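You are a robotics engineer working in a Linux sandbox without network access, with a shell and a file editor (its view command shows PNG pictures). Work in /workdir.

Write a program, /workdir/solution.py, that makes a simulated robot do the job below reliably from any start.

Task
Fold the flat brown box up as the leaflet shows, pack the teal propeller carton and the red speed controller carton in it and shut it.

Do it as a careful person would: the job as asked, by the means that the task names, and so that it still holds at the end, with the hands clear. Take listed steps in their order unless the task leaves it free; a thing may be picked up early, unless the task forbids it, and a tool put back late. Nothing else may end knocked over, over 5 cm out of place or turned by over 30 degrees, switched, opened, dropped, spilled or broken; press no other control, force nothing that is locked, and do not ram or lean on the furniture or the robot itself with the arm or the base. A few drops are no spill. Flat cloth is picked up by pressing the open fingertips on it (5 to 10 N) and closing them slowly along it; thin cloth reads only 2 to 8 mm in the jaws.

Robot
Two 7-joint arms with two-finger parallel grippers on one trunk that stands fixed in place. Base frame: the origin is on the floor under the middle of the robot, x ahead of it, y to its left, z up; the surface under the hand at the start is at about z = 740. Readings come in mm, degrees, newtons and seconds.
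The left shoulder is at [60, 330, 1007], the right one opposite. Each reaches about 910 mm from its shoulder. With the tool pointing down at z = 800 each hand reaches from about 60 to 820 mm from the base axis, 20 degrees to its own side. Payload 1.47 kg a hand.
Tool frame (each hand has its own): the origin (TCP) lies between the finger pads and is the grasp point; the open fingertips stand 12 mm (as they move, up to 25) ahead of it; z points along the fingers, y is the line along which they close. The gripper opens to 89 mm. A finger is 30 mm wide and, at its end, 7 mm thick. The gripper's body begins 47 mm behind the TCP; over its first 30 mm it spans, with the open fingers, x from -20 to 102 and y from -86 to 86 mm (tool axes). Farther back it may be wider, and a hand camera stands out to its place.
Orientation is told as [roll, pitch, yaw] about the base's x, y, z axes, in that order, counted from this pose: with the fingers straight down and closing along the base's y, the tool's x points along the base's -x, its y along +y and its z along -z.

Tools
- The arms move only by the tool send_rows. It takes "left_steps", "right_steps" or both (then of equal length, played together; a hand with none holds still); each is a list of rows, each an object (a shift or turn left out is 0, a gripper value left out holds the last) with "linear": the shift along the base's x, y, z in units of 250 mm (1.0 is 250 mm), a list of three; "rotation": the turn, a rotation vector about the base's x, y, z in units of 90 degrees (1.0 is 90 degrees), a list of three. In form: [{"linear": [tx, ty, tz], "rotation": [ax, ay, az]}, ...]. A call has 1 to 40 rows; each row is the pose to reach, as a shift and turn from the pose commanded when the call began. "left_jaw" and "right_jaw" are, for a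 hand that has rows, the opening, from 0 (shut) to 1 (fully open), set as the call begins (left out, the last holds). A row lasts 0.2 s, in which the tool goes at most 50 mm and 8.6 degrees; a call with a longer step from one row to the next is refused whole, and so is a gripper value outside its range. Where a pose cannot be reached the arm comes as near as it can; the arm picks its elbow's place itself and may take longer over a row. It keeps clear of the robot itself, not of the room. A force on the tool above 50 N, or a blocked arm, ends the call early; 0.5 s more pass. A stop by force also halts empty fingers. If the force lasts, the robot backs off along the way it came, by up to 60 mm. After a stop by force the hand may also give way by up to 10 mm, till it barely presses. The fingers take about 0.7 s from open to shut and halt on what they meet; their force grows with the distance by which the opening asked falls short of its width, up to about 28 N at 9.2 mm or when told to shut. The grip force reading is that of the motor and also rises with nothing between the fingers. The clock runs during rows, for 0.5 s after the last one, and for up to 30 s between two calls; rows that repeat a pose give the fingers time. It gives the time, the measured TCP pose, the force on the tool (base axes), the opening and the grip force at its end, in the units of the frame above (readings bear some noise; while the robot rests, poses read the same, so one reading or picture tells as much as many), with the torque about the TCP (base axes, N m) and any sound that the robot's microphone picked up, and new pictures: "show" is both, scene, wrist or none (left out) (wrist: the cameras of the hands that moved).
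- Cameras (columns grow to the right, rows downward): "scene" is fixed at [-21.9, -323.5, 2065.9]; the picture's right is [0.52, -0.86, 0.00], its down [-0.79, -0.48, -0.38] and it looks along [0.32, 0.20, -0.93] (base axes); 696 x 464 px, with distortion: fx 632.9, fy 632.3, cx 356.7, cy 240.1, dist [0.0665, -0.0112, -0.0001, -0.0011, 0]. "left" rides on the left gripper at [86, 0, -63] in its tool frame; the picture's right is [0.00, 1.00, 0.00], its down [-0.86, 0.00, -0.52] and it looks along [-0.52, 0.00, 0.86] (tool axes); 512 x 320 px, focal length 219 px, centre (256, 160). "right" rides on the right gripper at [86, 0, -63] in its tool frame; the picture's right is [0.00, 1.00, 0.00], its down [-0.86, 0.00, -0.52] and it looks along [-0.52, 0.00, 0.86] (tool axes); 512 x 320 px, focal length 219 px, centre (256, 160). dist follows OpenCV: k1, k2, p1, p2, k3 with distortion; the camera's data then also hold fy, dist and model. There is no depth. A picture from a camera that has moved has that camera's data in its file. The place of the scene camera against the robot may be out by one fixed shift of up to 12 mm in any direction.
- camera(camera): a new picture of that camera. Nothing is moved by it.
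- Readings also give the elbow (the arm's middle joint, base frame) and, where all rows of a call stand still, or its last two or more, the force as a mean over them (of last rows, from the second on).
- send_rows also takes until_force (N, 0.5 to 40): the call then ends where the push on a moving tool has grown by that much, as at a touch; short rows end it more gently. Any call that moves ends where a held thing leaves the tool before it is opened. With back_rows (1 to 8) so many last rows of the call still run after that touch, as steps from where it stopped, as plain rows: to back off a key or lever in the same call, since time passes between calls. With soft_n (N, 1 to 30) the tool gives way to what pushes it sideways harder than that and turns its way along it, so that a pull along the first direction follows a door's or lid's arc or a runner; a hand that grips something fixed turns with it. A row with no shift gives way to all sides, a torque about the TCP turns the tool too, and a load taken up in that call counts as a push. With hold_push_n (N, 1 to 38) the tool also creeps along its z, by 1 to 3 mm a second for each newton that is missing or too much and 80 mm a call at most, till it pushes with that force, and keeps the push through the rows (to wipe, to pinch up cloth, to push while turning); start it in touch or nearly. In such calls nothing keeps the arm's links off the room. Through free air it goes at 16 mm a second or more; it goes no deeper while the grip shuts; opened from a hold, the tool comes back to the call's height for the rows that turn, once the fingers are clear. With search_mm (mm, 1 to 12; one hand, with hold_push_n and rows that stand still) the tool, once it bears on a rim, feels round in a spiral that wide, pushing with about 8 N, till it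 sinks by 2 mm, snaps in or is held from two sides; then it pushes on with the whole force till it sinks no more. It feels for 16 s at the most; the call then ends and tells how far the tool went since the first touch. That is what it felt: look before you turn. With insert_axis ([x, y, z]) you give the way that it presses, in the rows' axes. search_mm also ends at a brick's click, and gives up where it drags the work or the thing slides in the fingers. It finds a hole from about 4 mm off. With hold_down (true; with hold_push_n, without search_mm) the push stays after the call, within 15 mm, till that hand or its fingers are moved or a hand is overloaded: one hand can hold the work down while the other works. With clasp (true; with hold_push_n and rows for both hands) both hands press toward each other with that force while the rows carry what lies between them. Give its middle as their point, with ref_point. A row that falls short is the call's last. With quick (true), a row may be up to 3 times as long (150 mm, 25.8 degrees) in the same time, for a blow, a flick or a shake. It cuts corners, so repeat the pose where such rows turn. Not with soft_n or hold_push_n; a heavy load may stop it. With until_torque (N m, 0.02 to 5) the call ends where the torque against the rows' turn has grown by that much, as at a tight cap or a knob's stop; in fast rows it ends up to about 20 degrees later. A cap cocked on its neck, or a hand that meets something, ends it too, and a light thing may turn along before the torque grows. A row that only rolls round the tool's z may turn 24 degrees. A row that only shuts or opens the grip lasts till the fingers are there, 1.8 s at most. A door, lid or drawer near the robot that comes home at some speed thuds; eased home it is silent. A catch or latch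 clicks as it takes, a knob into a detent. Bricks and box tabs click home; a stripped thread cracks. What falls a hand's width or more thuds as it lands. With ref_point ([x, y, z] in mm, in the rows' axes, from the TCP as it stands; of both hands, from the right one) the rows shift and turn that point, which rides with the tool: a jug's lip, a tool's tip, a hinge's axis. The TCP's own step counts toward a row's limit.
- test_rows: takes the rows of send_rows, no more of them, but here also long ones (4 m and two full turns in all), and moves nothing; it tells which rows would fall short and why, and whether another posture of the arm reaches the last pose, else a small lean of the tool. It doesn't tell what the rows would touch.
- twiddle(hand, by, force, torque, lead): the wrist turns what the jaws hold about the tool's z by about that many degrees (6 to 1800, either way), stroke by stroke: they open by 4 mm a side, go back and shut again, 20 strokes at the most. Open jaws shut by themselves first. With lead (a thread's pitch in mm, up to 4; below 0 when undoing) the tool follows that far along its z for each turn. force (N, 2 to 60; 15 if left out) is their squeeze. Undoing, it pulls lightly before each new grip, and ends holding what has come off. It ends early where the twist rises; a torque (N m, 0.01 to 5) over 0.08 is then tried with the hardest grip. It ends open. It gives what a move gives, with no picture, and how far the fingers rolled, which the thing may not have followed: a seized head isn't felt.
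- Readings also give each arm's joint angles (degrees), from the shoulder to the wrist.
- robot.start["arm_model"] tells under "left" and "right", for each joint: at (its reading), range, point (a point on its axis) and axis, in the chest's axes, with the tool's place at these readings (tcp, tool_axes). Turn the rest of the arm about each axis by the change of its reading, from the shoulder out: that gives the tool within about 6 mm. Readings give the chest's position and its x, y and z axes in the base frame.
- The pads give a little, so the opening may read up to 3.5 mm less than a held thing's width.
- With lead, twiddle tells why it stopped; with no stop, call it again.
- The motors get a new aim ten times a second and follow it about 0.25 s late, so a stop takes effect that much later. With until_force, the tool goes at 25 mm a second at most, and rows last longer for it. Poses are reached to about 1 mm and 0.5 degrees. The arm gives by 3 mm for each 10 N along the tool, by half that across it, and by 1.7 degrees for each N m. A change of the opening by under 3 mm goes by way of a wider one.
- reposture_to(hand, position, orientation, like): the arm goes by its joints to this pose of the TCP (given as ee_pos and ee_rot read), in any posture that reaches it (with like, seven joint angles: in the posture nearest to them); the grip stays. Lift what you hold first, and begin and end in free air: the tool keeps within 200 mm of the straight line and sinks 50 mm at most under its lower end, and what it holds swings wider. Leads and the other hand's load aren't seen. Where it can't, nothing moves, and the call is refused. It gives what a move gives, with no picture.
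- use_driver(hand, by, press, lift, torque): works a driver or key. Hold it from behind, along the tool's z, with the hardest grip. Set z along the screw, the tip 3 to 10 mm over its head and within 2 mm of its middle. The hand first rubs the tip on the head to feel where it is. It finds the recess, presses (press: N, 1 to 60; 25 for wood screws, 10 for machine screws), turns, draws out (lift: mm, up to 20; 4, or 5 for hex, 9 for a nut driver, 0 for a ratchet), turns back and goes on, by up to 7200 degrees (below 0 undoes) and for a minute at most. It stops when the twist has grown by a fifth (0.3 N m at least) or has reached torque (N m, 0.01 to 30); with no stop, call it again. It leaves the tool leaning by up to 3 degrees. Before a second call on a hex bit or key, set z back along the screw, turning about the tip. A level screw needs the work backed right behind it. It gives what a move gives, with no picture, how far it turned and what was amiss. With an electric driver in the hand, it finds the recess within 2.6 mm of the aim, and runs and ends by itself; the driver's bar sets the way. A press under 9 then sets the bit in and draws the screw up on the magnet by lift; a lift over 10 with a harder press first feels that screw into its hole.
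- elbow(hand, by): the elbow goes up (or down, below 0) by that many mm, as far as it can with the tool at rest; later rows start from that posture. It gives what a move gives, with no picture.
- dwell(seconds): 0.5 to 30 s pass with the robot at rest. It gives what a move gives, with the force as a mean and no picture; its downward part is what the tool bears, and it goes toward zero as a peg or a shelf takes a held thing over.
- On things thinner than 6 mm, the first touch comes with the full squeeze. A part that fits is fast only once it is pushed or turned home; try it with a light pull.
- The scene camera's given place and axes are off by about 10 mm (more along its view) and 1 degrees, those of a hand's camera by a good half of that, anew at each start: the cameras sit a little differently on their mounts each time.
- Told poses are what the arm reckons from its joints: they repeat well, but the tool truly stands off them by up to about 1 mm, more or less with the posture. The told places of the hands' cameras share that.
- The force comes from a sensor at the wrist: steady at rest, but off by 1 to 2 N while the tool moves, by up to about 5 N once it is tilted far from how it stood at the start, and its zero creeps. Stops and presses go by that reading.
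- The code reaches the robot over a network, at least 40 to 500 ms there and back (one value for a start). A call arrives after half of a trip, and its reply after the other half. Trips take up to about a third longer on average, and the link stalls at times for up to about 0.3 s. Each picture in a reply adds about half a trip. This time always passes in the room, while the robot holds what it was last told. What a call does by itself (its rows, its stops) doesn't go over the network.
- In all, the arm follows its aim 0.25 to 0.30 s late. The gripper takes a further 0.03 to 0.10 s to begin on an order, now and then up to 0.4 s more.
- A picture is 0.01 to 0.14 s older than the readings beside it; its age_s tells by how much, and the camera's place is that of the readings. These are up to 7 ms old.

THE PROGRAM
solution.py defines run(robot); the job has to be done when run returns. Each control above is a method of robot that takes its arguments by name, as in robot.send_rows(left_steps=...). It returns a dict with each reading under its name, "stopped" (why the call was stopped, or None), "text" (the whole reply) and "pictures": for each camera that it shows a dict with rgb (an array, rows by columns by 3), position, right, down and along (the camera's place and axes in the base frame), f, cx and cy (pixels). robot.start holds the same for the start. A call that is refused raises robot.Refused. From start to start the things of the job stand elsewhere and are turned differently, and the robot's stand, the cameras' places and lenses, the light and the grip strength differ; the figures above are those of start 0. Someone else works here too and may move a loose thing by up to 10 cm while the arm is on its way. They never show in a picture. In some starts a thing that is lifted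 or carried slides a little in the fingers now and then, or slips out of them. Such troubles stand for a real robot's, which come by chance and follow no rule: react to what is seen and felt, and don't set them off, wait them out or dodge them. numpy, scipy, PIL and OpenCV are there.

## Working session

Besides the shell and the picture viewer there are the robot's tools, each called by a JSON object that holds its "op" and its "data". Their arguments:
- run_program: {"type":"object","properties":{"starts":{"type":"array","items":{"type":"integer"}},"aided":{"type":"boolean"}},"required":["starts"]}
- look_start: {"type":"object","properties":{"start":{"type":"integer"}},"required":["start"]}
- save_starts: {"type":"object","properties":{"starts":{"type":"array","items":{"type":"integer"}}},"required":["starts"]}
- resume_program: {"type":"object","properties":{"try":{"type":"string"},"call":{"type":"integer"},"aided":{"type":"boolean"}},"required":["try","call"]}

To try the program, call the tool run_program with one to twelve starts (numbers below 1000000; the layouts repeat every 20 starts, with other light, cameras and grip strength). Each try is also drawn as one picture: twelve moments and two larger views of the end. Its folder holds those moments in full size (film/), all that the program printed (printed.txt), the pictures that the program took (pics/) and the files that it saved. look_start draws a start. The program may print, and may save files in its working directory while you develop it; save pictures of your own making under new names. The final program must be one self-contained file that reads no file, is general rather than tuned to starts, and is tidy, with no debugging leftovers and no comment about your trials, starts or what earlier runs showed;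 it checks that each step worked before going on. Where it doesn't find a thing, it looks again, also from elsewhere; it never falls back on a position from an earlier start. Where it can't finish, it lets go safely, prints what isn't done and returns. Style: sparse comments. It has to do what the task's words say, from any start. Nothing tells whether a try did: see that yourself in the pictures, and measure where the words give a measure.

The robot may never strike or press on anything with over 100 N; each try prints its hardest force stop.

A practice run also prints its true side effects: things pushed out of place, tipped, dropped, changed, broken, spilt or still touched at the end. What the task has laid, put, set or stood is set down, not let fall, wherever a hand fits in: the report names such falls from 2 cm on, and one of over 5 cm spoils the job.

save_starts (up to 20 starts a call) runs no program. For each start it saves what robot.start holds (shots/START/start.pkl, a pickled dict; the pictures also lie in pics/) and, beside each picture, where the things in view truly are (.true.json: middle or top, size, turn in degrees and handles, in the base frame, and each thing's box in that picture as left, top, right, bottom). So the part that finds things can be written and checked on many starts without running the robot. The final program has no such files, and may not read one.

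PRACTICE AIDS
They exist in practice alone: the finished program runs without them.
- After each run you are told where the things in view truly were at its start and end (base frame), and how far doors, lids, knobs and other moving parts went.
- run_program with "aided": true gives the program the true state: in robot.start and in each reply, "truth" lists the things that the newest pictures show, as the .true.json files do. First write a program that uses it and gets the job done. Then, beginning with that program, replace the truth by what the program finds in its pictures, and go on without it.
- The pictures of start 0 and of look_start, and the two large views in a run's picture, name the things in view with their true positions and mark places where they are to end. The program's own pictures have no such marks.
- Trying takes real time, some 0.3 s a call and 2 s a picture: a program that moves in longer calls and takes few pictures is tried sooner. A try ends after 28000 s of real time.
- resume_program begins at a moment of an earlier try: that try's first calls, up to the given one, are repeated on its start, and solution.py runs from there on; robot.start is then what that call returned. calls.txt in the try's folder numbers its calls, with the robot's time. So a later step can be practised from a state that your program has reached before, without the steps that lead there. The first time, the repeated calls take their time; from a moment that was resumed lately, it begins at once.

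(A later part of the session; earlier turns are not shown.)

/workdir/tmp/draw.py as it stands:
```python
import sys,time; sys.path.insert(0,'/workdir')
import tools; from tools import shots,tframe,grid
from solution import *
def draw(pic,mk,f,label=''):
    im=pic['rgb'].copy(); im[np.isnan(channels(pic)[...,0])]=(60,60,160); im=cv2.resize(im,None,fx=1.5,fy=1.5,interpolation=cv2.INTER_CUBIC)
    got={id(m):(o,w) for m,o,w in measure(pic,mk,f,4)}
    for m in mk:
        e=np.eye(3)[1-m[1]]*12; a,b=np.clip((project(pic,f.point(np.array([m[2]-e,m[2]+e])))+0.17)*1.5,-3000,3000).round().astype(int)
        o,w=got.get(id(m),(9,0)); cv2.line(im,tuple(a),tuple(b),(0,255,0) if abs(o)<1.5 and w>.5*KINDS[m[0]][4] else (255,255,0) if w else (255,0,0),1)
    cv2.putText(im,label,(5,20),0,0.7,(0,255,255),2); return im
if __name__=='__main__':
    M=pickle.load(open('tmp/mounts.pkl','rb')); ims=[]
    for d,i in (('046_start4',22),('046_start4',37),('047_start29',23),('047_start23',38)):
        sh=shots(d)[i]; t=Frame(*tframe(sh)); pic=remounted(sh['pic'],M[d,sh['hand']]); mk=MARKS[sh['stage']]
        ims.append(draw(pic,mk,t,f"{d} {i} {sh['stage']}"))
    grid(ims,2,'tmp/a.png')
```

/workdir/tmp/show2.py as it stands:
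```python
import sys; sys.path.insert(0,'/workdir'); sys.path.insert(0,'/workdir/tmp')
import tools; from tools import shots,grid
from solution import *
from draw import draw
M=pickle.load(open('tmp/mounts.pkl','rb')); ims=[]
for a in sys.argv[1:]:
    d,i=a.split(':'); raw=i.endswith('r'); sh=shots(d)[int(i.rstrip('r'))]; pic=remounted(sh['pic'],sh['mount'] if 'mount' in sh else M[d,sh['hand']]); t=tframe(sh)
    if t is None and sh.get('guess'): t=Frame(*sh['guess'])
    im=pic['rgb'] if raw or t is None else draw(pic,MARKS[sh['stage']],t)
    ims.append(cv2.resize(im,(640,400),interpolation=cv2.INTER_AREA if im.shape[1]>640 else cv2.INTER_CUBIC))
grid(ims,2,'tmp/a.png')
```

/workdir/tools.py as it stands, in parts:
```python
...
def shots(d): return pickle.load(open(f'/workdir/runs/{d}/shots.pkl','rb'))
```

{"op": "run_program", "data": {"starts": [30,34,36,37,38,39], "aided": true}}

```text
start 30: the program ran to its end; ended at 82 s after 56 calls; force stops 0; side effects: none; picture: runs/055_start30/film.png
truly, at the start (base frame, mm): flat brown box middle [530.0, 288.0, 742.0], turned -13.0 degrees; teal propeller carton middle [407.0, -48.0, 750.0], turned -139.0 degrees; flat brown box inside top [530.0, 290.0, 743.0], turned -13.0 degrees; red speed controller carton middle [522.0, -82.0, 750.0], turned 107.0 degrees; flat brown box left side middle [422.0, 313.0, 742.0], turned to 0.0 degrees (shut 90.0, open 0.0); flat brown box left back ear middle [445.0, 411.0, 741.0], turned to 0.0 degrees (shut 90.0, open 0.0); flat brown box left front ear middle [399.0, 213.0, 742.0], turned to -0.0 degrees (shut 90.0, open 0.0); flat brown box inner wall middle [495.0, 136.0, 742.0], turned to 0.0 degrees (shut 90.0, open 0.0); flat brown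 box back wall middle [553.0, 387.0, 742.0], turned to 0.1 degrees (shut 90.0, open 0.0); flat brown box wall top middle [501.0, 162.0, 742.0], turned to 0.0 degrees (shut 90.0, open 0.0); flat brown box front wall middle [507.0, 190.0, 742.0], turned to -0.0 degrees (shut 90.0, open 0.0); flat brown box left lid wing middle [477.0, 506.0, 742.0], turned to -0.0 degrees (shut 90.0, open 0.0); flat brown box lid middle [574.0, 481.0, 742.0], turned to 0.2 degrees (shut 90.0, open 0.0); flat brown box right front ear middle [615.0, 164.0, 742.0], turned to -0.0 degrees (shut 90.0, open 0.0); flat brown box right side middle [638.0, 263.0, 742.0], turned to 0.0 degrees (shut 90.0, open 0.0); flat brown box right back ear middle [661.0, 362.0, 741.0], turned to 0.0 degrees (shut 90.0, open 0.0)
truly, at the end (base frame, mm): flat brown box middle [530.0, 288.0, 742.0], turned -13.0 degrees; teal propeller carton middle [407.0, -48.0, 750.0], turned -139.0 degrees; flat brown box inside top [530.0, 290.0, 743.0], turned -13.0 degrees; red speed controller carton middle [522.0, -82.0, 750.0], turned 107.0 degrees; flat brown box front wall middle [507.0, 190.0, 742.0], turned to -0.0 degrees (shut 90.0, open 0.0); flat brown box wall top middle [501.0, 162.0, 742.0], turned to 0.0 degrees (shut 90.0, open 0.0); flat brown box inner wall middle [495.0, 136.0, 742.0], turned to 0.0 degrees (shut 90.0, open 0.0); flat brown box right front ear middle [615.0, 164.0, 742.0], turned to -0.0 degrees (shut 90.0, open 0.0); flat brown box left front ear middle [399.0, 213.0, 742.0], turned to -0.0 degrees (shut 90.0, open 0.0); flat brown box right side middle [638.0, 263.0, 742.0], turned to 0.0 degrees (shut 90.0, open 0.0); flat brown box left side middle [422.0, 313.0, 742.0],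 turned to 0.0 degrees (shut 90.0, open 0.0); flat brown box back wall middle [553.0, 387.0, 742.0], turned to 0.1 degrees (shut 90.0, open 0.0); flat brown box right back ear middle [661.0, 362.0, 741.0], turned to 0.0 degrees (shut 90.0, open 0.0); flat brown box left back ear middle [445.0, 411.0, 741.0], turned to 0.0 degrees (shut 90.0, open 0.0); box leaflet middle [844.0, 206.0, 873.0], turned -74.0 degrees; flat brown box lid middle [574.0, 481.0, 742.0], turned to 0.2 degrees (shut 90.0, open 0.0)
truly, parts that move: flat brown box left side turns from 90 (shut) to 0 (open) degrees: 0 at the start, 0 to 0 on the way, 0 at the end; flat brown box left back ear turns from 90 (shut) to 0 (open) degrees: 0 at the start, 0 to 0 on the way, 0 at the end; flat brown box left front ear turns from 90 (shut) to 0 (open) degrees: -0 at the start, -0 to -0 on the way, -0 at the end; flat brown box inner wall turns from 90 (shut) to 0 (open) degrees: 0 at the start, 0 to 0 on the way, 0 at the end; flat brown box back wall turns from 90 (shut) to 0 (open) degrees: 0.1 at the start, 0.1 to 0.1 on the way, 0.1 at the end; flat brown box wall top turns from 90 (shut) to 0 (open) degrees: 0 at the start, 0 to 0 on the way, 0 at the end; flat brown box front wall turns from 90 (shut) to 0 (open) degrees: -0 at the start, -0 to -0 on the way, -0 at the end; flat brown box left lid wing turns from 90 (shut) to 0 (open) degrees: -0 at the start, -0 to -0 on the way, -0 at the end

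start 34: the program ran to its end; ended at 81 s after 60 calls; force stops 0; side effects: none; picture: runs/055_start34/film.png
truly, at the start (base frame, mm): flat brown box middle [394.0, 178.0, 741.0], turned 24.0 degrees; teal propeller carton middle [321.0, -86.0, 750.0], turned -62.0 degrees; flat brown box inside top [393.0, 180.0, 743.0], turned 24.0 degrees; red speed controller carton middle [534.0, -105.0, 750.0], turned -101.0 degrees; box leaflet middle [686.0, 23.0, 873.0], turned -93.0 degrees; flat brown box inner wall middle [459.0, 35.0, 741.0], turned to -0.0 degrees (shut 90.0, open 0.0); flat brown box back wall middle [352.0, 270.0, 741.0], turned to -0.0 degrees (shut 90.0, open 0.0); flat brown box right side middle [495.0, 224.0, 741.0], turned to -0.0 degrees (shut 90.0, open 0.0); flat brown box wall top middle [447.0, 60.0, 741.0], turned to -0.0 degrees (shut 90.0, open 0.0); flat brown box right back ear middle [454.0, 315.0, 741.0], turned to 0.0 degrees (shut 90.0, open 0.0); flat brown box front wall middle [436.0, 86.0, 741.0], turned to -0.0 degrees (shut 90.0, open 0.0); flat brown box left side middle [293.0, 132.0, 741.0], turned to 0.0 degrees (shut 90.0, open 0.0); flat brown box right front ear middle [537.0, 130.0, 741.0], turned to -0.0 degrees (shut 90.0, open 0.0); flat brown box left back ear middle [251.0, 224.0, 741.0], turned to 0.0 degrees (shut 90.0, open 0.0); flat brown box left front ear middle [335.0, 39.0, 741.0], turned to -0.0 degrees (shut 90.0, open 0.0); flat brown box lid middle [313.0, 358.0, 741.0], turned to -0.0 degrees (shut 90.0, open 0.0)
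truly, at the end (base frame, mm): flat brown box middle [394.0, 178.0, 741.0], turned 24.0 degrees; teal propeller carton middle [321.0, -86.0, 750.0], turned -62.0 degrees; flat brown box inside top [393.0, 180.0, 743.0], turned 24.0 degrees; red speed controller carton middle [534.0, -105.0, 750.0], turned -101.0 degrees; box leaflet middle [686.0, 23.0, 873.0], turned -93.0 degrees; flat brown box inner wall middle [459.0, 35.0, 741.0], turned to -0.0 degrees (shut 90.0, open 0.0); flat brown box wall top middle [447.0, 60.0, 741.0], turned to -0.0 degrees (shut 90.0, open 0.0); flat brown box right back ear middle [454.0, 315.0, 741.0], turned to 0.0 degrees (shut 90.0, open 0.0); flat brown box front wall middle [436.0, 86.0, 741.0], turned to -0.0 degrees (shut 90.0, open 0.0); flat brown box right side middle [495.0, 224.0, 741.0], turned to -0.0 degrees (shut 90.0, open 0.0); flat brown box right lid wing middle [403.0, 402.0, 741.0], turned to 0.0 degrees (shut 90.0, open 0.0); flat brown box right front ear middle [537.0, 130.0, 741.0], turned to -0.0 degrees (shut 90.0, open 0.0); flat brown box back wall middle [352.0, 270.0, 741.0], turned to -0.0 degrees (shut 90.0, open 0.0); flat brown box left front ear middle [335.0, 39.0, 741.0], turned to -0.0 degrees (shut 90.0, open 0.0); flat brown box lid middle [313.0, 358.0, 741.0], turned to -0.0 degrees (shut 90.0, open 0.0); flat brown box lid flap middle [275.0, 441.0, 741.0], turned to 0.0 degrees (shut 90.0, open 0.0)
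truly, parts that move: flat brown box inner wall turns from 90 (shut) to 0 (open) degrees: -0 at the start, -0 to -0 on the way, -0 at the end; flat brown box back wall turns from 90 (shut) to 0 (open) degrees: -0 at the start, -0 to -0 on the way, -0 at the end; flat brown box right side turns from 90 (shut) to 0 (open) degrees: -0 at the start, -0 to -0 on the way, -0 at the end; flat brown box wall top turns from 90 (shut) to 0 (open) degrees: -0 at the start, -0 to -0 on the way, -0 at the end; flat brown box right back ear turns from 90 (shut) to 0 (open) degrees: 0 at the start, 0 to 0 on the way, 0 at the end; flat brown box front wall turns from 90 (shut) to 0 (open) degrees: -0 at the start, -0 to -0 on the way, -0 at the end; flat brown box left side turns from 90 (shut) to 0 (open) degrees: 0 at the start, 0 to 0 on the way, 0 at the end; flat brown box right front ear turns from 90 (shut) to 0 (open) degrees: -0 at the start, -0 to -0 on the way, -0 at the end

start 36: the program ran to its end; ended at 737 s after 441 calls; force stops 0; side effects: none; picture: runs/055_start36/film.png
truly, at the start (base frame, mm): flat brown box middle [517.0, 286.0, 741.0], turned 177.0 degrees; teal propeller carton middle [502.0, -101.0, 750.0], turned -83.0 degrees; flat brown box inside top [517.0, 285.0, 743.0], turned 177.0 degrees; red speed controller carton middle [603.0, -194.0, 750.0], turned 69.0 degrees; flat brown box right side middle [406.0, 292.0, 741.0], turned to 0.0 degrees (shut 90.0, open 0.0); flat brown box lid flap middle [503.0, -2.0, 741.0], turned to 0.0 degrees (shut 90.0, open 0.0); flat brown box right back ear middle [401.0, 191.0, 741.0], turned to 0.0 degrees (shut 90.0, open 0.0); flat brown box right lid wing middle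 [407.0, 91.0, 741.0], turned to 0.0 degrees (shut 90.0, open 0.0); flat brown box right front ear middle [411.0, 394.0, 741.0], turned to -0.0 degrees (shut 90.0, open 0.0); flat brown box lid middle [507.0, 89.0, 741.0], turned to 0.0 degrees (shut 90.0, open 0.0); flat brown box back wall middle [512.0, 185.0, 741.0], turned to -0.0 degrees (shut 90.0, open 0.0); flat brown box front wall middle [522.0, 387.0, 741.0], turned to -0.0 degrees (shut 90.0, open 0.0); flat brown box wall top middle [524.0, 415.0, 741.0], turned to -0.0 degrees (shut 90.0, open 0.0); flat brown box inner wall middle [525.0, 443.0, 741.0], turned to 0.0 degrees (shut 90.0, open 0.0); flat brown box left lid wing middle [608.0, 81.0, 741.0], turned to 0.0 degrees (shut 90.0, open 0.0); flat brown box left side middle [628.0, 281.0, 741.0], turned to 0.0 degrees (shut 90.0, open 0.0)
truly, at the end (base frame, mm): flat brown box middle [478.0, 187.0, 741.0], turned -180.0 degrees; flat brown box inside top [478.0, 186.0, 743.0], turned -180.0 degrees; flat brown box back wall middle [478.0, 110.0, 766.0], turned to 87.5 degrees (shut 90.0, open 0.0); flat brown box left back ear middle [538.0, 115.0, 766.0], turned to 90.9 degrees (shut 90.0, open 0.0); flat brown box right back ear middle [419.0, 114.0, 766.0], turned to 90.9 degrees (shut 90.0, open 0.0); flat brown box lid middle [478.0, 180.0, 791.0], turned to 91.9 degrees (shut 90.0, open 0.0); flat brown box left lid wing middle [559.0, 184.0, 772.0], turned to 93.1 degrees (shut 90.0, open 0.0); flat brown box right lid wing middle [397.0, 183.0, 772.0], turned to 93.4 degrees (shut 90.0, open 0.0); flat brown box wall top middle [477.0, 261.0, 791.0], turned to 79.1 degrees (shut 90.0, open 0.0); flat brown box left side middle [565.0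, 188.0, 766.0], turned to 89.1 degrees (shut 90.0, open 0.0); flat brown box right side middle [391.0, 187.0, 766.0], turned to 89.1 degrees (shut 90.0, open 0.0); flat brown box front wall middle [477.0, 264.0, 766.0], turned to 89.5 degrees (shut 90.0, open 0.0); flat brown box right front ear middle [420.0, 260.0, 766.0], turned to 89.6 degrees (shut 90.0, open 0.0); flat brown box inner wall middle [477.0, 257.0, 768.0], turned to 99.9 degrees (shut 90.0, open 0.0); flat brown box lid flap middle [477.0, 253.0, 772.0], turned to 87.7 degrees (shut 90.0, open 0.0); flat brown box left front ear middle [535.0, 261.0, 766.0], turned to 89.6 degrees (shut 90.0, open 0.0)
truly, parts that move: flat brown box right side turns from 90 (shut) to 0 (open) degrees: 0 at the start, 0 to 153.6 on the way, 89.1 at the end; flat brown box lid flap turns from 90 (shut) to 0 (open) degrees: 0 at the start, -1 to 133.7 on the way, 87.7 at the end; flat brown box right back ear turns from 90 (shut) to 0 (open) degrees: 0 at the start, -51.1 to 172.1 on the way, 90.9 at the end; flat brown box right lid wing turns from 90 (shut) to 0 (open) degrees: 0 at the start, 0 to 171.9 on the way, 93.4 at the end; flat brown box right front ear turns from 90 (shut) to 0 (open) degrees: -0 at the start, -51.1 to 172 on the way, 89.6 at the end; flat brown box lid turns from 90 (shut) to 0 (open) degrees: 0 at the start, -1.1 to 91.9 on the way, 91.9 at the end; flat brown box back wall turns from 90 (shut) to 0 (open) degrees: -0 at the start, -0 to 90.7 on the way, 87.5 at the end; flat brown box front wall turns from 90 (shut) to 0 (open) degrees: -0 at the start, -0.2 to 93.6 on the way, 89.5 at the end

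start 37: the program ran to its end; ended at 891 s after 466 calls; force stops 0; side effects: none; picture: runs/055_start37/film.png
truly, at the start (base frame, mm): flat brown box middle [429.0, 166.0, 741.0], turned -21.0 degrees; teal propeller carton middle [385.0, -173.0, 750.0], turned 111.0 degrees; flat brown box inside top [430.0, 168.0, 743.0], turned -21.0 degrees; red speed controller carton middle [611.0, -178.0, 750.0], turned -9.0 degrees; flat brown box back wall middle [465.0, 261.0, 741.0], turned to -0.0 degrees (shut 90.0, open 0.0); flat brown box left side middle [325.0, 206.0, 741.0], turned to 0.0 degrees (shut 90.0, open 0.0); flat brown box front wall middle [393.0, 72.0, 741.0], turned to -0.0 degrees (shut 90.0, open 0.0); flat brown box right side middle [533.0, 127.0, 741.0], turned to 0.0 degrees (shut 90.0, open 0.0); flat brown box left back ear middle [362.0, 300.0, 741.0], turned to 0.0 degrees (shut 90.0, open 0.0); flat brown box wall top middle [383.0, 46.0, 741.0], turned to -0.0 degrees (shut 90.0, open 0.0); flat brown box right back ear middle [569.0, 221.0, 741.0], turned to 0.0 degrees (shut 90.0, open 0.0); flat brown box left front ear middle [289.0, 110.0, 741.0], turned to -0.0 degrees (shut 90.0, open 0.0); flat brown box right front ear middle [496.0, 31.0, 741.0], turned to -0.0 degrees (shut 90.0, open 0.0); flat brown box inner wall middle [373.0, 20.0, 741.0], turned to 0.0 degrees (shut 90.0, open 0.0); flat brown box lid middle [500.0, 351.0, 741.0], turned to 0.0 degrees (shut 90.0, open 0.0); flat brown box left lid wing middle [407.0, 390.0, 741.0], turned to 0.0 degrees (shut 90.0, open 0.0)
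truly, at the end (base frame, mm): flat brown box middle [434.0, 96.0, 741.0], turned -1.0 degrees; flat brown box back wall middle [435.0, 174.0, 766.0], turned to 87.5 degrees (shut 90.0, open 0.0); flat brown box lid middle [434.0, 103.0, 791.0], turned to 91.9 degrees (shut 90.0, open 0.0); flat brown box left lid wing middle [353.0, 102.0, 773.0], turned to 93.8 degrees (shut 90.0, open 0.0); flat brown box left side middle [347.0, 98.0, 766.0], turned to 89.2 degrees (shut 90.0, open 0.0); flat brown box right side middle [521.0, 94.0, 766.0], turned to 89.2 degrees (shut 90.0, open 0.0); flat brown box wall top middle [432.0, 23.0, 791.0], turned to 79.6 degrees (shut 90.0, open 0.0); flat brown box lid flap middle [433.0, 31.0, 772.0], turned to 87.7 degrees (shut 90.0, open 0.0); flat brown box inner wall middle [433.0, 26.0, 768.0], turned to 99.4 degrees (shut 90.0, open 0.0); flat brown box front wall middle [432.0, 19.0, 766.0], turned to 89.5 degrees (shut 90.0, open 0.0); box leaflet middle [783.0, 109.0, 873.0], turned -89.0 degrees
truly, parts that move: flat brown box back wall turns from 90 (shut) to 0 (open) degrees: -0 at the start, -0 to 90.6 on the way, 87.5 at the end; flat brown box left side turns from 90 (shut) to 0 (open) degrees: 0 at the start, 0 to 160.5 on the way, 89.2 at the end; flat brown box front wall turns from 90 (shut) to 0 (open) degrees: -0 at the start, -0.2 to 91.5 on the way, 89.5 at the end; flat brown box right side turns from 90 (shut) to 0 (open) degrees: 0 at the start, 0 to 160.1 on the way, 89.2 at the end; flat brown box left back ear turns from 90 (shut) to 0 (open) degrees: 0 at the start, -76.3 to 172.1 on the way, 90.6 at the end; flat brown box wall top turns from 90 (shut) to 0 (open) degrees: -0 at the start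, -0 to 80.9 on the way, 79.6 at the end; flat brown box right back ear turns from 90 (shut) to 0 (open) degrees: 0 at the start, -75 to 172 on the way, 90.5 at the end; flat brown box left front ear turns from 90 (shut) to 0 (open) degrees: -0 at the start, -76.3 to 172.1 on the way, 89.6 at the end

start 38: the program ran to its end; ended at 717 s after 418 calls; force stops 0; side effects: none; picture: runs/055_start38/film.png
truly, at the start (base frame, mm): flat brown box middle [496.0, 218.0, 741.0], turned -176.0 degrees; teal propeller carton middle [549.0, -312.0, 750.0], turned 115.0 degrees; flat brown box inside top [496.0, 217.0, 743.0], turned -176.0 degrees; red speed controller carton middle [614.0, -200.0, 750.0], turned -22.0 degrees; flat brown box right back ear middle [393.0, 110.0, 741.0], turned to 0.0 degrees (shut 90.0, open 0.0); flat brown box back wall middle [503.0, 118.0, 741.0], turned to -0.0 degrees (shut 90.0, open 0.0); flat brown box lid flap middle [518.0, -69.0, 741.0], turned to 0.0 degrees (shut 90.0, open 0.0); flat brown box right side middle [385.0, 210.0, 741.0], turned to 0.0 degrees (shut 90.0, open 0.0); flat brown box right lid wing middle [410.0, 11.0, 741.0], turned to 0.0 degrees (shut 90.0, open 0.0); flat brown box lid middle [511.0, 22.0, 741.0], turned to 0.0 degrees (shut 90.0, open 0.0); flat brown box left back ear middle [614.0, 127.0, 741.0], turned to 0.0 degrees (shut 90.0, open 0.0); flat brown box left side middle [606.0, 227.0, 741.0], turned to 0.0 degrees (shut 90.0, open 0.0); flat brown box left lid wing middle [611.0, 26.0, 741.0], turned to 0.0 degrees (shut 90.0, open 0.0); flat brown box right front ear middle [377.0, 312.0, 741.0], turned to -0.0 degrees (shut 90.0, open 0.0); flat brown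 box front wall middle [488.0, 319.0, 741.0], turned to -0.0 degrees (shut 90.0, open 0.0); flat brown box wall top middle [486.0, 347.0, 741.0], turned to -0.0 degrees (shut 90.0, open 0.0)
truly, at the end (base frame, mm): flat brown box middle [490.0, 174.0, 741.0], turned -179.0 degrees; flat brown box inside top [490.0, 172.0, 743.0], turned -179.0 degrees; flat brown box back wall middle [491.0, 96.0, 766.0], turned to 87.6 degrees (shut 90.0, open 0.0); flat brown box right back ear middle [431.0, 100.0, 766.0], turned to 91.3 degrees (shut 90.0, open 0.0); flat brown box left back ear middle [550.0, 102.0, 766.0], turned to 91.3 degrees (shut 90.0, open 0.0); flat brown box lid middle [490.0, 167.0, 791.0], turned to 91.8 degrees (shut 90.0, open 0.0); flat brown box right lid wing middle [409.0, 169.0, 773.0], turned to 92.9 degrees (shut 90.0, open 0.0); flat brown box left lid wing middle [571.0, 171.0, 773.0], turned to 92.5 degrees (shut 90.0, open 0.0); flat brown box right side middle [403.0, 173.0, 766.0], turned to 89.1 degrees (shut 90.0, open 0.0); flat brown box left side middle [577.0, 174.0, 766.0], turned to 89.1 degrees (shut 90.0, open 0.0); flat brown box wall top middle [489.0, 247.0, 791.0], turned to 77.5 degrees (shut 90.0, open 0.0); flat brown box right front ear middle [431.0, 246.0, 766.0], turned to 89.6 degrees (shut 90.0, open 0.0); flat brown box front wall middle [489.0, 250.0, 766.0], turned to 89.6 degrees (shut 90.0, open 0.0); flat brown box inner wall middle [489.0, 243.0, 768.0], turned to 101.5 degrees (shut 90.0, open 0.0); flat brown box lid flap middle [489.0, 239.0, 772.0], turned to 87.8 degrees (shut 90.0, open 0.0); flat brown box left front ear middle [547.0, 248.0, 766.0], turned to 89.6 degrees (shut 90.0, open 0.0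)
truly, parts that move: flat brown box right back ear turns from 90 (shut) to 0 (open) degrees: 0 at the start, -76.5 to 172.1 on the way, 91.3 at the end; flat brown box back wall turns from 90 (shut) to 0 (open) degrees: -0 at the start, -0 to 90.6 on the way, 87.6 at the end; flat brown box lid flap turns from 90 (shut) to 0 (open) degrees: 0 at the start, -0.5 to 134.8 on the way, 87.8 at the end; flat brown box right side turns from 90 (shut) to 0 (open) degrees: 0 at the start, 0 to 160.5 on the way, 89.1 at the end; flat brown box right lid wing turns from 90 (shut) to 0 (open) degrees: 0 at the start, 0 to 172 on the way, 92.9 at the end; flat brown box lid turns from 90 (shut) to 0 (open) degrees: 0 at the start, -0.5 to 91.8 on the way, 91.8 at the end; flat brown box left back ear turns from 90 (shut) to 0 (open) degrees: 0 at the start, -75.5 to 172.1 on the way, 91.3 at the end; flat brown box left side turns from 90 (shut) to 0 (open) degrees: 0 at the start, 0 to 160.2 on the way, 89.1 at the end

start 39: the program ran to its end; ended at 874 s after 468 calls; force stops 0; side effects: none; picture: runs/055_start39/film.png
truly, at the start (base frame, mm): flat brown box middle [484.0, 307.0, 741.0], turned 167.0 degrees; teal propeller carton middle [492.0, -142.0, 750.0], turned 159.0 degrees; flat brown box inside top [483.0, 305.0, 743.0], turned 167.0 degrees; red speed controller carton middle [667.0, -182.0, 750.0], turned 97.0 degrees; flat brown box right back ear middle [353.0, 233.0, 741.0], turned to 0.0 degrees (shut 90.0, open 0.0); flat brown box back wall middle [461.0, 208.0, 741.0], turned to -0.0 degrees (shut 90.0, open 0.0); flat brown box lid flap middle [420.0, 25.0, 741.0], turned to 0.0 degrees (shut 90.0, open 0.0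); flat brown box right side middle [375.0, 331.0, 741.0], turned to 0.0 degrees (shut 90.0, open 0.0); flat brown box right lid wing middle [341.0, 133.0, 741.0], turned to 0.0 degrees (shut 90.0, open 0.0); flat brown box lid middle [440.0, 114.0, 741.0], turned to 0.0 degrees (shut 90.0, open 0.0); flat brown box left back ear middle [570.0, 184.0, 741.0], turned to 0.0 degrees (shut 90.0, open 0.0); flat brown box left lid wing middle [538.0, 89.0, 741.0], turned to 0.0 degrees (shut 90.0, open 0.0); flat brown box left side middle [592.0, 282.0, 741.0], turned to 0.0 degrees (shut 90.0, open 0.0); flat brown box right front ear middle [398.0, 431.0, 741.0], turned to -0.0 degrees (shut 90.0, open 0.0); flat brown box front wall middle [506.0, 406.0, 741.0], turned to -0.0 degrees (shut 90.0, open 0.0); flat brown box wall top middle [512.0, 433.0, 741.0], turned to -0.0 degrees (shut 90.0, open 0.0)
truly, at the end (base frame, mm): flat brown box middle [492.0, 170.0, 741.0], turned -180.0 degrees; flat brown box inside top [492.0, 169.0, 743.0], turned -180.0 degrees; flat brown box back wall middle [492.0, 93.0, 766.0], turned to 87.5 degrees (shut 90.0, open 0.0); flat brown box right back ear middle [433.0, 97.0, 766.0], turned to 90.8 degrees (shut 90.0, open 0.0); flat brown box left back ear middle [551.0, 98.0, 766.0], turned to 90.9 degrees (shut 90.0, open 0.0); flat brown box lid middle [492.0, 163.0, 791.0], turned to 91.9 degrees (shut 90.0, open 0.0); flat brown box right lid wing middle [409.0, 166.0, 772.0], turned to 88.9 degrees (shut 90.0, open 0.0); flat brown box left lid wing middle [573.0, 167.0, 773.0], turned to 93.1 degrees (shut 90.0, open 0.0); flat brown box right side middle [405.0, 170.0, 766.0], turned to 89.1 degrees (shut 90.0, open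 0.0); flat brown box left side middle [578.0, 171.0, 766.0], turned to 89.1 degrees (shut 90.0, open 0.0); flat brown box wall top middle [491.0, 244.0, 791.0], turned to 77.9 degrees (shut 90.0, open 0.0); flat brown box right front ear middle [434.0, 244.0, 766.0], turned to 89.6 degrees (shut 90.0, open 0.0); flat brown box front wall middle [491.0, 247.0, 766.0], turned to 89.6 degrees (shut 90.0, open 0.0); flat brown box inner wall middle [491.0, 240.0, 768.0], turned to 101.0 degrees (shut 90.0, open 0.0); flat brown box lid flap middle [491.0, 236.0, 772.0], turned to 87.7 degrees (shut 90.0, open 0.0); flat brown box left front ear middle [549.0, 244.0, 766.0], turned to 89.6 degrees (shut 90.0, open 0.0)
truly, parts that move: flat brown box right back ear turns from 90 (shut) to 0 (open) degrees: 0 at the start, -44.4 to 172 on the way, 90.8 at the end; flat brown box back wall turns from 90 (shut) to 0 (open) degrees: -0 at the start, -0 to 90.7 on the way, 87.5 at the end; flat brown box lid flap turns from 90 (shut) to 0 (open) degrees: 0 at the start, -0.7 to 134.3 on the way, 87.7 at the end; flat brown box right side turns from 90 (shut) to 0 (open) degrees: 0 at the start, 0 to 151.7 on the way, 89.1 at the end; flat brown box right lid wing turns from 90 (shut) to 0 (open) degrees: 0 at the start, 0 to 167.7 on the way, 88.9 at the end; flat brown box lid turns from 90 (shut) to 0 (open) degrees: 0 at the start, -0.8 to 91.9 on the way, 91.9 at the end; flat brown box left back ear turns from 90 (shut) to 0 (open) degrees: 0 at the start, -75.5 to 172 on the way, 90.9 at the end; flat brown box left lid wing turns from 90 (shut) to 0 (open) degrees: 0 at the start, 0 to 170.4 on the way, 93.1 at the end
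```

```bash
cd /workdir; python3 sum.py 6; cat runs/055_start30/log.txt; cat runs/055_start34/log.txt
```

```text
== 055_start30 31 lines
18s place r [491.  95. 740.]  [96.3 -445.0 268.8] F [0.3 0.3 0.6]  box [-1.2 2.7] 0 
   see 6 r flat red 20.0 [534.2 -84.0] 0.96 err [12.2 -2.0 -0.8]
   see 10 r flat red 20.0 [534.1 -83.9] 0.95 err [12.1 -1.9 -1.0]
   see 12 r flat red 20.0 [534.2 -83.9] 0.95 err [12.2 -1.9 -1.0]
Stopped: the red carton could not be moved out of the way. Not done: make room, raise the sides, turn the ears in, raise and lock the front wall, raise the back wall, fold the lid's wings and flap, pa
Traceback (most recent call last):
  File "solution.py", line 1342, in run
  File "solution.py", line 945, in arrange
  File "solution.py", line 884, in make_room
<run_path>.Unfinished: the red carton could not be moved out of the way
edge 326.0 [(58, '[380.0 -25.0]', '[510.0 465.0]')]
{}{}
   {'repost': 2}
== 055_start34 33 lines
   see 4 l flat red 20.0 [547.1 -103.3] 0.98 err [13.1 1.7 -0.2]
21s place r [399.  95. 740.]  [-54.1 -358.3 269.2] F [-0.1 -0.0 0.1]  box [-3.0 1.2] -1 
   see 5 r flat red 20.0 [547.2 -104.3] 0.96 err [13.2 0.7 -2.5]
   see 7 r flat red 20.0 [546.7 -104.1] 0.97 err [12.7 0.9 -2.8]
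   see 9 r flat red 20.0 [547.1 -103.9] 0.97 err [13.1 1.1 -2.2]
   see 11 r flat red 20.0 [547.1 -103.9] 0.98 err [13.1 1.1 -2.3]
   see 13 r flat red 20.0 [547.2 -103.9] 0.98 err [13.2 1.1 -1.8]
Stopped: the red carton could not be moved out of the way. Not done: make room, raise the sides, turn the ears in, raise and lock the front wall, raise the back wall, fold the lid's wings and flap, pa
Traceback (most recent call last):
  File "solution.py", line 1342, in run
  File "solution.py", line 945, in arrange
  File "solution.py", line 884, in make_room
<run_path>.Unfinished: the red carton could not be moved out of the way
edge 226.0 [(58, '[365.0 -235.0]', '[515.0 275.0]'), (25, '[285.0 470.0]', '[515.0 635.0]')]
{}{'pick': -347}
   {'repost': 3}
== 055_start36 174 lines
   see 3 l flat teal 20.0 [505.1 -118.6] 1.00 err [3.1 -17.6 -0.4]
16s place r [474. 186. 740.]  [4.9 452.2 269.1] F [-0.1 -0.1 -0.2]  box [-7.9 -2.8] 0 
400s rolled l ['click', 'click']  [1.0 -39.9 120.8] F [0.0 -0.1 0.2] top=80 box [-0.4 -0.7] 0 
728s home l 1.9 stopped [0.8 -63.1 53.9] F [-0.5 -0.2 1.1] sL=89 lid=92 flap=88 box [-0.0 1.0] -1 
730s free l  [0.4 -63.5 111.8] F [-0.4 0.1 -0.3]  box [-0.0 1.0] -1 
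The box is folded, packed and shut.
edge 309.0 [(58, '[400.0 -230.0]', '[510.0 315.0]')]
{'view': 621, 'set_down': 610, 'stand_by': 625, 'ear': 619, 'pack': 612}{}
   {'repost': 2, 'gripped': 3, 'down': 3, 'shoved': 2, 'hold': 6, 'preload': 6, 'swept': 5, 'ear': 4, 'wedge': 12, 'flap': 1}
== 055_start37 186 lines
20s place r [430.  95. 740.]  [182.1 -286.1 270.0] F [0.3 0.1 -0.5]  box [-2.1 2.6] 0 
503s rolled r ['click', 'click']  [1.0 -39.8 121.4] F [-0.1 -0.2 0.1]  box [-2.4 -4.3] 0 
806s down r 49.1 4.5 stopped [-34.2 -0.6 10.3] F [-0.5 -0.6 1.0]  box [-1.8 -0.3] 0 
876s home r 2.5 stopped [1.0 -63.1 54.5] F [-1.1 -1.1 2.2] lid=92 flap=88 box [1.2 0.1] 0 
878s free r  [0.4 -63.4 111.9] F [-0.6 -0.2 0.3]  box [1.2 0.1] 0 
The box is folded, packed and shut.
edge 265.0 [(58, '[425.0 -170.0]', '[515.0 355.0]'), (25, '[295.0 475.0]', '[515.0 635.0]')]
{}{'view': -348, 'pick': -373}
   {'repost': 6, 'gripped': 3, 'down': 3, 'shoved': 3, 'hold': 5, 'preload': 6, 'swept': 5, 'ear': 4, 'wedge': 17, 'flap': 1}
== 055_start38 167 lines
18s place r [485. 175. 740.]  [-9.9 388.8 269.2] F [1.0 0.4 -0.2]  box [1.2 0.7] -1 
376s rolled l ['click', 'click']  [-0.6 -40.1 120.2] F [0.0 -0.3 -0.4] top=78 box [-0.0 -0.1] 0 
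605s down r 39.2 17.0 stopped [31.7 8.0 22.6] F [0.1 0.4 1.5]  box [-0.4 -0.8] 1 
709s home l 1.6 stopped [-0.1 -65.4 53.6] F [-0.2 -0.6 0.3] lid=92 flap=88 box [-0.1 0.8] 1 
711s free l  [-0.5 -65.3 111.6] F [-0.1 -0.5 -0.9]  box [-0.1 0.8] 1 
The box is folded, packed and shut.
edge 320.0 [(58, '[405.0 -105.0]', '[510.0 280.0]'), (25, '[295.0 460.0]', '[510.0 635.0]'), (25, '[330.0 495.0]', '[510.0 635.0]')]
{'view': 620, 'stand_by': 628, 'ear': 624, 'pack': 611, 'set_down': 612}{}
   {'repost': 2, 'shoved': 2, 'hold': 6, 'preload': 6, 'swept': 5, 'ear': 4, 'wedge': 10, 'flap': 1, 'gripped': 2, 'down': 2}
== 055_start39 190 lines
25s place r [491. 169. 740.]  [135.9 464.2 269.8] F [-0.1 -0.2 0.2]  box [-3.7 6.6] -1 
504s rolled l ['click', 'click']  [-0.3 -39.0 120.4] F [0.3 -0.1 -0.9] top=78 box [-1.4 -1.7] -1 
865s home l 1.4 stopped [0.2 -63.3 53.4] F [0.2 0.1 0.3] sR=89 lid=92 flap=88 box [2.3 2.0] 0 
866s free l  [-0.4 -63.5 112.1] F [0.3 1.4 -0.8]  box [2.3 2.0] 0 
The box is folded, packed and shut.
edge 326.0 [(58, '[365.0 -215.0]', '[510.0 350.0]')]
{'view': 618, 'set_down': 607, 'stand_by': 623, 'ear': 619, 'pack': 608}{'set_down': -346}
   {'repost': 2, 'gripped': 3, 'down': 3, 'shoved': 6, 'hold': 6, 'preload': 6, 'swept': 5, 'ear': 4, 'wedge': 11, 'flap': 1}
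4s repost r  -307 -296 [-0.1 0.0 0.3] [ -5 -30  28 139   8  49  18] 
8s repost l  187 348 [-0.1 -0.2 0.2] [ 15 -29   7 142  -5  49  24] 
   see 3 l flat [530.5 285.1 -13.3] 36.7 [9.0 9.0] err [0.8 -2.8 -0.3]
   see 3 l flat teal 20.0 [410.8 -45.8] 0.97 err [3.8 2.2 1.0]
   see 3 l flat red 20.0 [523.5 -80.8] 0.84 err [1.5 1.2 -8.8]
18s place r [491.  95. 740.]  [96.3 -445.0 268.8] F [0.3 0.3 0.6]  box [-1.2 2.7] 0 
   see 4 r flat red 20.0 [533.7 -84.5] 0.98 err [11.7 -2.5 -0.7]
   see 5 r flat red 20.0 [521.1 -92.4] 0.97 err [-0.9 -10.4 0.9]
   see 6 r flat red 20.0 [534.2 -84.0] 0.96 err [12.2 -2.0 -0.8]
   see 7 r flat red 20.0 [521.1 -92.8] 0.97 err [-0.9 -10.8 0.6]
   see 8 r flat red 20.0 [534.0 -84.1] 0.95 err [12.0 -2.1 -1.0]
   see 9 r flat red 20.0 [520.9 -92.9] 0.97 err [-1.1 -10.9 0.6]
   see 10 r flat red 20.0 [534.1 -83.9] 0.95 err [12.1 -1.9 -1.0]
   see 11 r flat red 20.0 [520.8 -92.8] 0.97 err [-1.2 -10.8 0.7]
   see 12 r flat red 20.0 [534.2 -83.9] 0.95 err [12.2 -1.9 -1.0]
   see 13 r flat red 20.0 [521.0 -92.6] 0.97 err [-1.0 -10.6 0.6]
Stopped: the red carton could not be moved out of the way. Not done: make room, raise the sides, turn the ears in, raise and lock the front wall, raise the back wall, fold the lid's wings and flap, pack the cartons, shut the lid.
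Traceback (most recent call last):
  File "solution.py", line 1342, in run
    step()
    ~~~~^^
  File "solution.py", line 945, in arrange
    self.make_room(place, 42)
    ~~~~~~~~~~~~~~^^^^^^^^^^^
  File "solution.py", line 884, in make_room
    raise Unfinished(f"the {name} carton could not be moved out of the way")
<run_path>.Unfinished: the red carton could not be moved out of the way

edge 326.0 [(58, '[380.0 -25.0]', '[510.0 465.0]')]
{}{}
4s repost r  -301 -297 [-0.1 0.3 0.3] [ -5 -30  28 139   8  49  18] 
8s repost l  456 350 [0.0 0.0 -0.3] [ 15 -29   6 142  -6  49  24] 
   see 3 l flat [397.2 181.5 25.0] 26.0 [9.0 9.0] err [4.5 3.0 0.7]
   see 4 l flat [397.3 178.1 24.5] 29.2 [9.0 9.0] err [2.6 -0.7 0.2]
   see 4 l flat teal 20.0 [333.0 -84.3] 0.97 err [12.0 1.7 1.5]
   see 4 l flat red 20.0 [547.1 -103.3] 0.98 err [13.1 1.7 -0.2]
21s place r [399.  95. 740.]  [-54.1 -358.3 269.2] F [-0.1 -0.0 0.1]  box [-3.0 1.2] -1 
   see 5 r flat red 20.0 [547.2 -104.3] 0.96 err [13.2 0.7 -2.5]
   see 6 r flat red 20.0 [536.0 -96.1] 0.93 err [2.0 8.9 0.9]
38s repost r  -344 -295 [-0.4 0.5 -0.3] [  8  17  19 107  -6  56 -47] 
   see 7 r flat red 20.0 [546.7 -104.1] 0.97 err [12.7 0.9 -2.8]
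   see 8 r flat red 20.0 [536.1 -95.9] 0.93 err [2.1 9.1 1.2]
   see 9 r flat red 20.0 [547.1 -103.9] 0.97 err [13.1 1.1 -2.2]
   see 10 r flat red 20.0 [535.7 -96.0] 0.92 err [1.7 9.0 0.6]
   see 11 r flat red 20.0 [547.1 -103.9] 0.98 err [13.1 1.1 -2.3]
   see 12 r flat red 20.0 [536.2 -96.2] 0.92 err [2.2 8.8 0.6]
   see 13 r flat red 20.0 [547.2 -103.9] 0.98 err [13.2 1.1 -1.8]
   see 14 r flat red 20.0 [535.7 -95.8] 0.93 err [1.7 9.2 1.8]
Stopped: the red carton could not be moved out of the way. Not done: make room, raise the sides, turn the ears in, raise and lock the front wall, raise the back wall, fold the lid's wings and flap, pack the cartons, shut the lid.
Traceback (most recent call last):
  File "solution.py", line 1342, in run
    step()
    ~~~~^^
  File "solution.py", line 945, in arrange
    self.make_room(place, 42)
    ~~~~~~~~~~~~~~^^^^^^^^^^^
  File "solution.py", line 884, in make_room
    raise Unfinished(f"the {name} carton could not be moved out of the way")
<run_path>.Unfinished: the red carton could not be moved out of the way

edge 226.0 [(58, '[365.0 -235.0]', '[515.0 275.0]'), (25, '[285.0 470.0]', '[515.0 635.0]')]
{}{'pick': -347}
```

```bash
cd /workdir; grep -n -B8 -A6 'down r 39.2 17' runs/055_start38/log.txt; grep -n -B5 -A3 'down r 49.1 4.5' runs/055_start37/log.txt; grep -n -B3 -A3 ' 60[3-7]\.' runs/055_start38/calls.txt | cut -c1-260 | head -20; grep -h ' down r' runs/05*/log.txt | cut -c1-100
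```

```text
133-   see 34 r wings [492.1 175.2 0.4] 11.8 [4.2 5.0] err [1.0 -3.1 -0.4]
134-541s swept r 3.2  [0.6 226.8 27.7] F [0.2 2.9 2.0] flap=135 box [-2.1 3.1] 1 11
135-544s back r  [-0.6 280.6 72.5] F [0.2 0.4 0.4] flap=72 box [-2.1 3.1] 1 11
136-   see 35 r open [490.4 173.2 0.2] 17.1 [4.6 8.3] err [0.6 0.3 -0.5]
137-   see 36 r open teal 20.0 [550.5 -312.2] 0.97 err [1.5 -0.2 -0.5]
138-   see 37 r open teal 20.0 [548.2 -311.4] 1.00 err [-0.8 0.6 0.6]
139-586s gripped r 39.2  [59.0 485.8 2.6] F [0.1 0.1 0.8]  box [-0.4 -0.8] 1 
140-601s carried r 39.2  [32.5 8.2 70.8] F [0.1 0.4 0.7] bw=13 box [-0.4 -0.8] 1 
141:605s down r 39.2 17.0 stopped [31.7 8.0 22.6] F [0.1 0.4 1.5]  box [-0.4 -0.8] 1 
142-   see 38 r open [489.5 173.4 0.1] 16.1 [4.0 8.4] err [0.6 0.1 -0.6]
143-   see 39 r open [489.4 173.2 0.1] 15.8 [3.9 8.0] err [0.6 0.2 -0.6]
144-   see 40 r open red 20.0 [613.9 -199.7] 0.99 err [-0.1 0.3 -0.0]
145-   see 41 r open red 20.0 [613.7 -199.8] 1.00 err [-0.3 0.2 -0.2]
146-633s gripped r 49.2  [123.7 372.8 4.0] F [0.2 0.2 0.6]  box [-0.4 -0.8] 1 
147-643s carried r 49.2  [-36.1 -0.2 72.1] F [0.8 0.2 0.4]  box [-0.4 -0.8] 1 
161-   see 46 r open red 20.0 [612.8 -178.3] 1.00 err [1.8 -0.3 -0.1]
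162-785s repost r  -373 -296 [-0.4 -0.0 0.0] [10 25  7 99 -4 56 27] 
163-   see 47 r open red 20.0 [613.1 -178.8] 0.91 err [2.1 -0.8 0.3]
164-792s gripped r 49.1  [185.1 -269.6 3.0] F [-0.8 -0.5 0.5]  box [-1.8 -0.3] 0 
165-802s carried r 49.1  [-34.3 -0.0 71.4] F [-0.6 -0.5 -0.2]  box [-1.8 -0.3] 0 
166:806s down r 49.1 4.5 stopped [-34.2 -0.6 10.3] F [-0.5 -0.6 1.0]  box [-1.8 -0.3] 0 
167-   see 48 r open [434.9 95.9 -1.2] 15.2 [4.1 6.9] err [1.5 1.1 -0.1]
168-   see 49 l open [432.7 95.8 -1.1] 13.0 [3.6 4.8] err [-0.9 0.8 0.1]
169-829s touch r 51.6  [0.8 -77.8 51.7] F [-2.9 -2.5 7.5]  box [0.3 -0.8] 0 
349-349 599.7 s send_rows
350-350 600.8 s send_rows
351-351 602.7 s send_rows
352:352 605.3 s send_rows
353:353 606.6 s send_rows
354-354 608.1 s send_rows
355-355 609.1 s send_rows
356-356 611.5 s send_rows
47s down r 49.2 -0.3 stopped [-14.8 415.5 2.6] F [-0.4 0.1 0.4]  box [6.5 0.1] 0 
792s down r 39.1 -0.1 stopped [32.3 9.0 5.8] F [0.2 -0.1 0.9]  box [1.9 0.2] 0 
840s down r 49.2 -0.1 stopped [-34.2 1.1 5.8] F [0.2 -0.0 0.8]  box [1.9 0.2] 0 
42s down r 39.3 0.5 stopped [-81.8 -485.1 3.4] F [-0.4 0.1 0.1]  box [-0.3 -8.1] 0 
726s down r 39.3 0.6 stopped [32.7 9.0 6.5] F [0.1 -0.3 0.7]  box [0.9 1.3] 0 
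764s down r 49.2 0.1 stopped [-34.2 1.0 6.0] F [-0.1 -0.3 0.5]  box [0.2 0.5] 0 
55s down r 39.2 0.6 stopped [-20.1 408.0 3.5] F [0.4 0.1 0.3]  box [-2.2 -4.5] 1 
89s down r 49.3 0.0 stopped [97.8 429.0 3.0] F [0.6 -0.1 0.2]  box [-2.2 -4.5] 1 
860s down r 39.2 0.4 stopped [32.6 7.1 6.3] F [-0.1 -0.1 1.1]  box [-0.5 0.9] 1 
916s down r 49.3 -1.2 stopped [-34.2 -0.2 4.7] F [0.2 -0.2 0.5]  box [-0.6 0.9] 1 
46s down r 39.5 -0.0 stopped [-62.1 413.1 2.9] F [0.4 0.5 0.8]  box [0.8 -4.6] 1 
763s down r 39.2 0.9 stopped [33.0 6.5 6.8] F [-0.0 -0.4 1.0]  box [0.3 -0.4] 0 
814s down r 49.3 0.1 stopped [-35.0 1.2 6.0] F [0.1 -0.3 0.5]  box [0.1 -1.1] 0 
40s down r 49.2 -0.1 stopped [88.5 432.8 2.8] F [0.1 0.3 1.0]  box [1.7 -4.1] 0 
651s down r 39.1 0.2 stopped [33.0 8.1 6.1] F [0.0 0.5 0.9]  box [-0.1 0.5] 0 
716s down r 49.2 -0.8 stopped [-35.0 0.6 5.1] F [0.0 0.2 0.6]  box [-0.7 -0.5] 0 
39s down r 39.2 0.8 stopped [-80.4 -464.8 3.7] F [0.0 -0.3 0.1]  box [1.5 2.1] 0 
663s down r 39.2 1.0 stopped [31.6 8.3 6.9] F [0.0 -0.9 0.4]  box [-0.9 -1.7] 0 
706s down r 49.2 0.3 stopped [-35.6 0.4 6.2] F [-0.1 -0.6 0.5]  box [-0.8 -1.6] 0 
38s down r 39.3 0.0 stopped [7.0 517.3 2.9] F [-0.1 0.3 0.9]  box [-7.9 -2.8] 0 
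624s down r 39.7 0.4 stopped [32.8 8.3 6.3] F [0.5 -0.2 0.5]  box [-1.3 -0.1] 0 
667s down r 49.1 0.6 stopped [-34.3 -0.7 6.4] F [0.8 0.1 0.1]  box [-0.1 -0.9] 0 
76s down r 39.2 1.0 stopped [95.3 -357.2 3.9] F [-0.5 0.1 0.7]  box [-2.1 2.6] 0 
760s down r 39.2 0.8 stopped [32.1 8.6 6.7] F [-0.4 -0.7 0.8]  box [-1.5 -0.8] 1 
806s down r 49.1 4.5 stopped [-34.2 -0.6 10.3] F [-0.5 -0.6 1.0]  box [-1.8 -0.3] 0 
605s down r 39.2 17.0 stopped [31.7 8.0 22.6] F [0.1 0.4 1.5]  box [-0.4 -0.8] 1 
647s down r 49.2 1.2 stopped [-35.0 -0.1 7.1] F [0.4 -0.3 0.9]  box [-0.4 -1.8] 1 
46s down r 39.2 0.2 stopped [119.6 534.3 3.1] F [-0.0 -0.2 0.2]  box [-3.7 6.6] -1 
747s down r 39.2 -0.4 stopped [32.6 7.5 5.5] F [0.3 0.4 1.0]  box [1.9 0.4] 0 
798s down r 49.1 0.9 stopped [-35.0 -0.1 6.7] F [0.6 0.0 0.7]  box [1.8 0.4] 0 
```

```bash
cd /workdir; python3 tmp/show2.py 055_start38:37r 055_start38:38r 055_start38:39r 055_start37:48r; python3 - <<'E'
from tools import *
S=shots('055_start38')
for i in (37,38,39,42):
    print(i,[(t['name'][:4],t['centre'],t['yaw'],t.get('tilt')) for t in S[i]['truth'] if 'carton' in t['name']])
E
```

```text
37 [('teal', [549.0, -312.0, 750.0], 115.0, 0), ('red ', [614.0, -200.0, 750.0], -22.0, 0)]
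38 [('teal', [523.0, 165.0, 753.0], -90.0, 0), ('red ', [614.0, -200.0, 750.0], -22.0, 0)]
39 [('teal', [523.0, 165.0, 753.0], -90.0, 0), ('red ', [614.0, -200.0, 750.0], -22.0, 0)]
42 [('teal', [523.0, 165.0, 753.0], -90.0, 0), ('red ', [454.0, 173.0, 753.0], 0.0, 0)]
```

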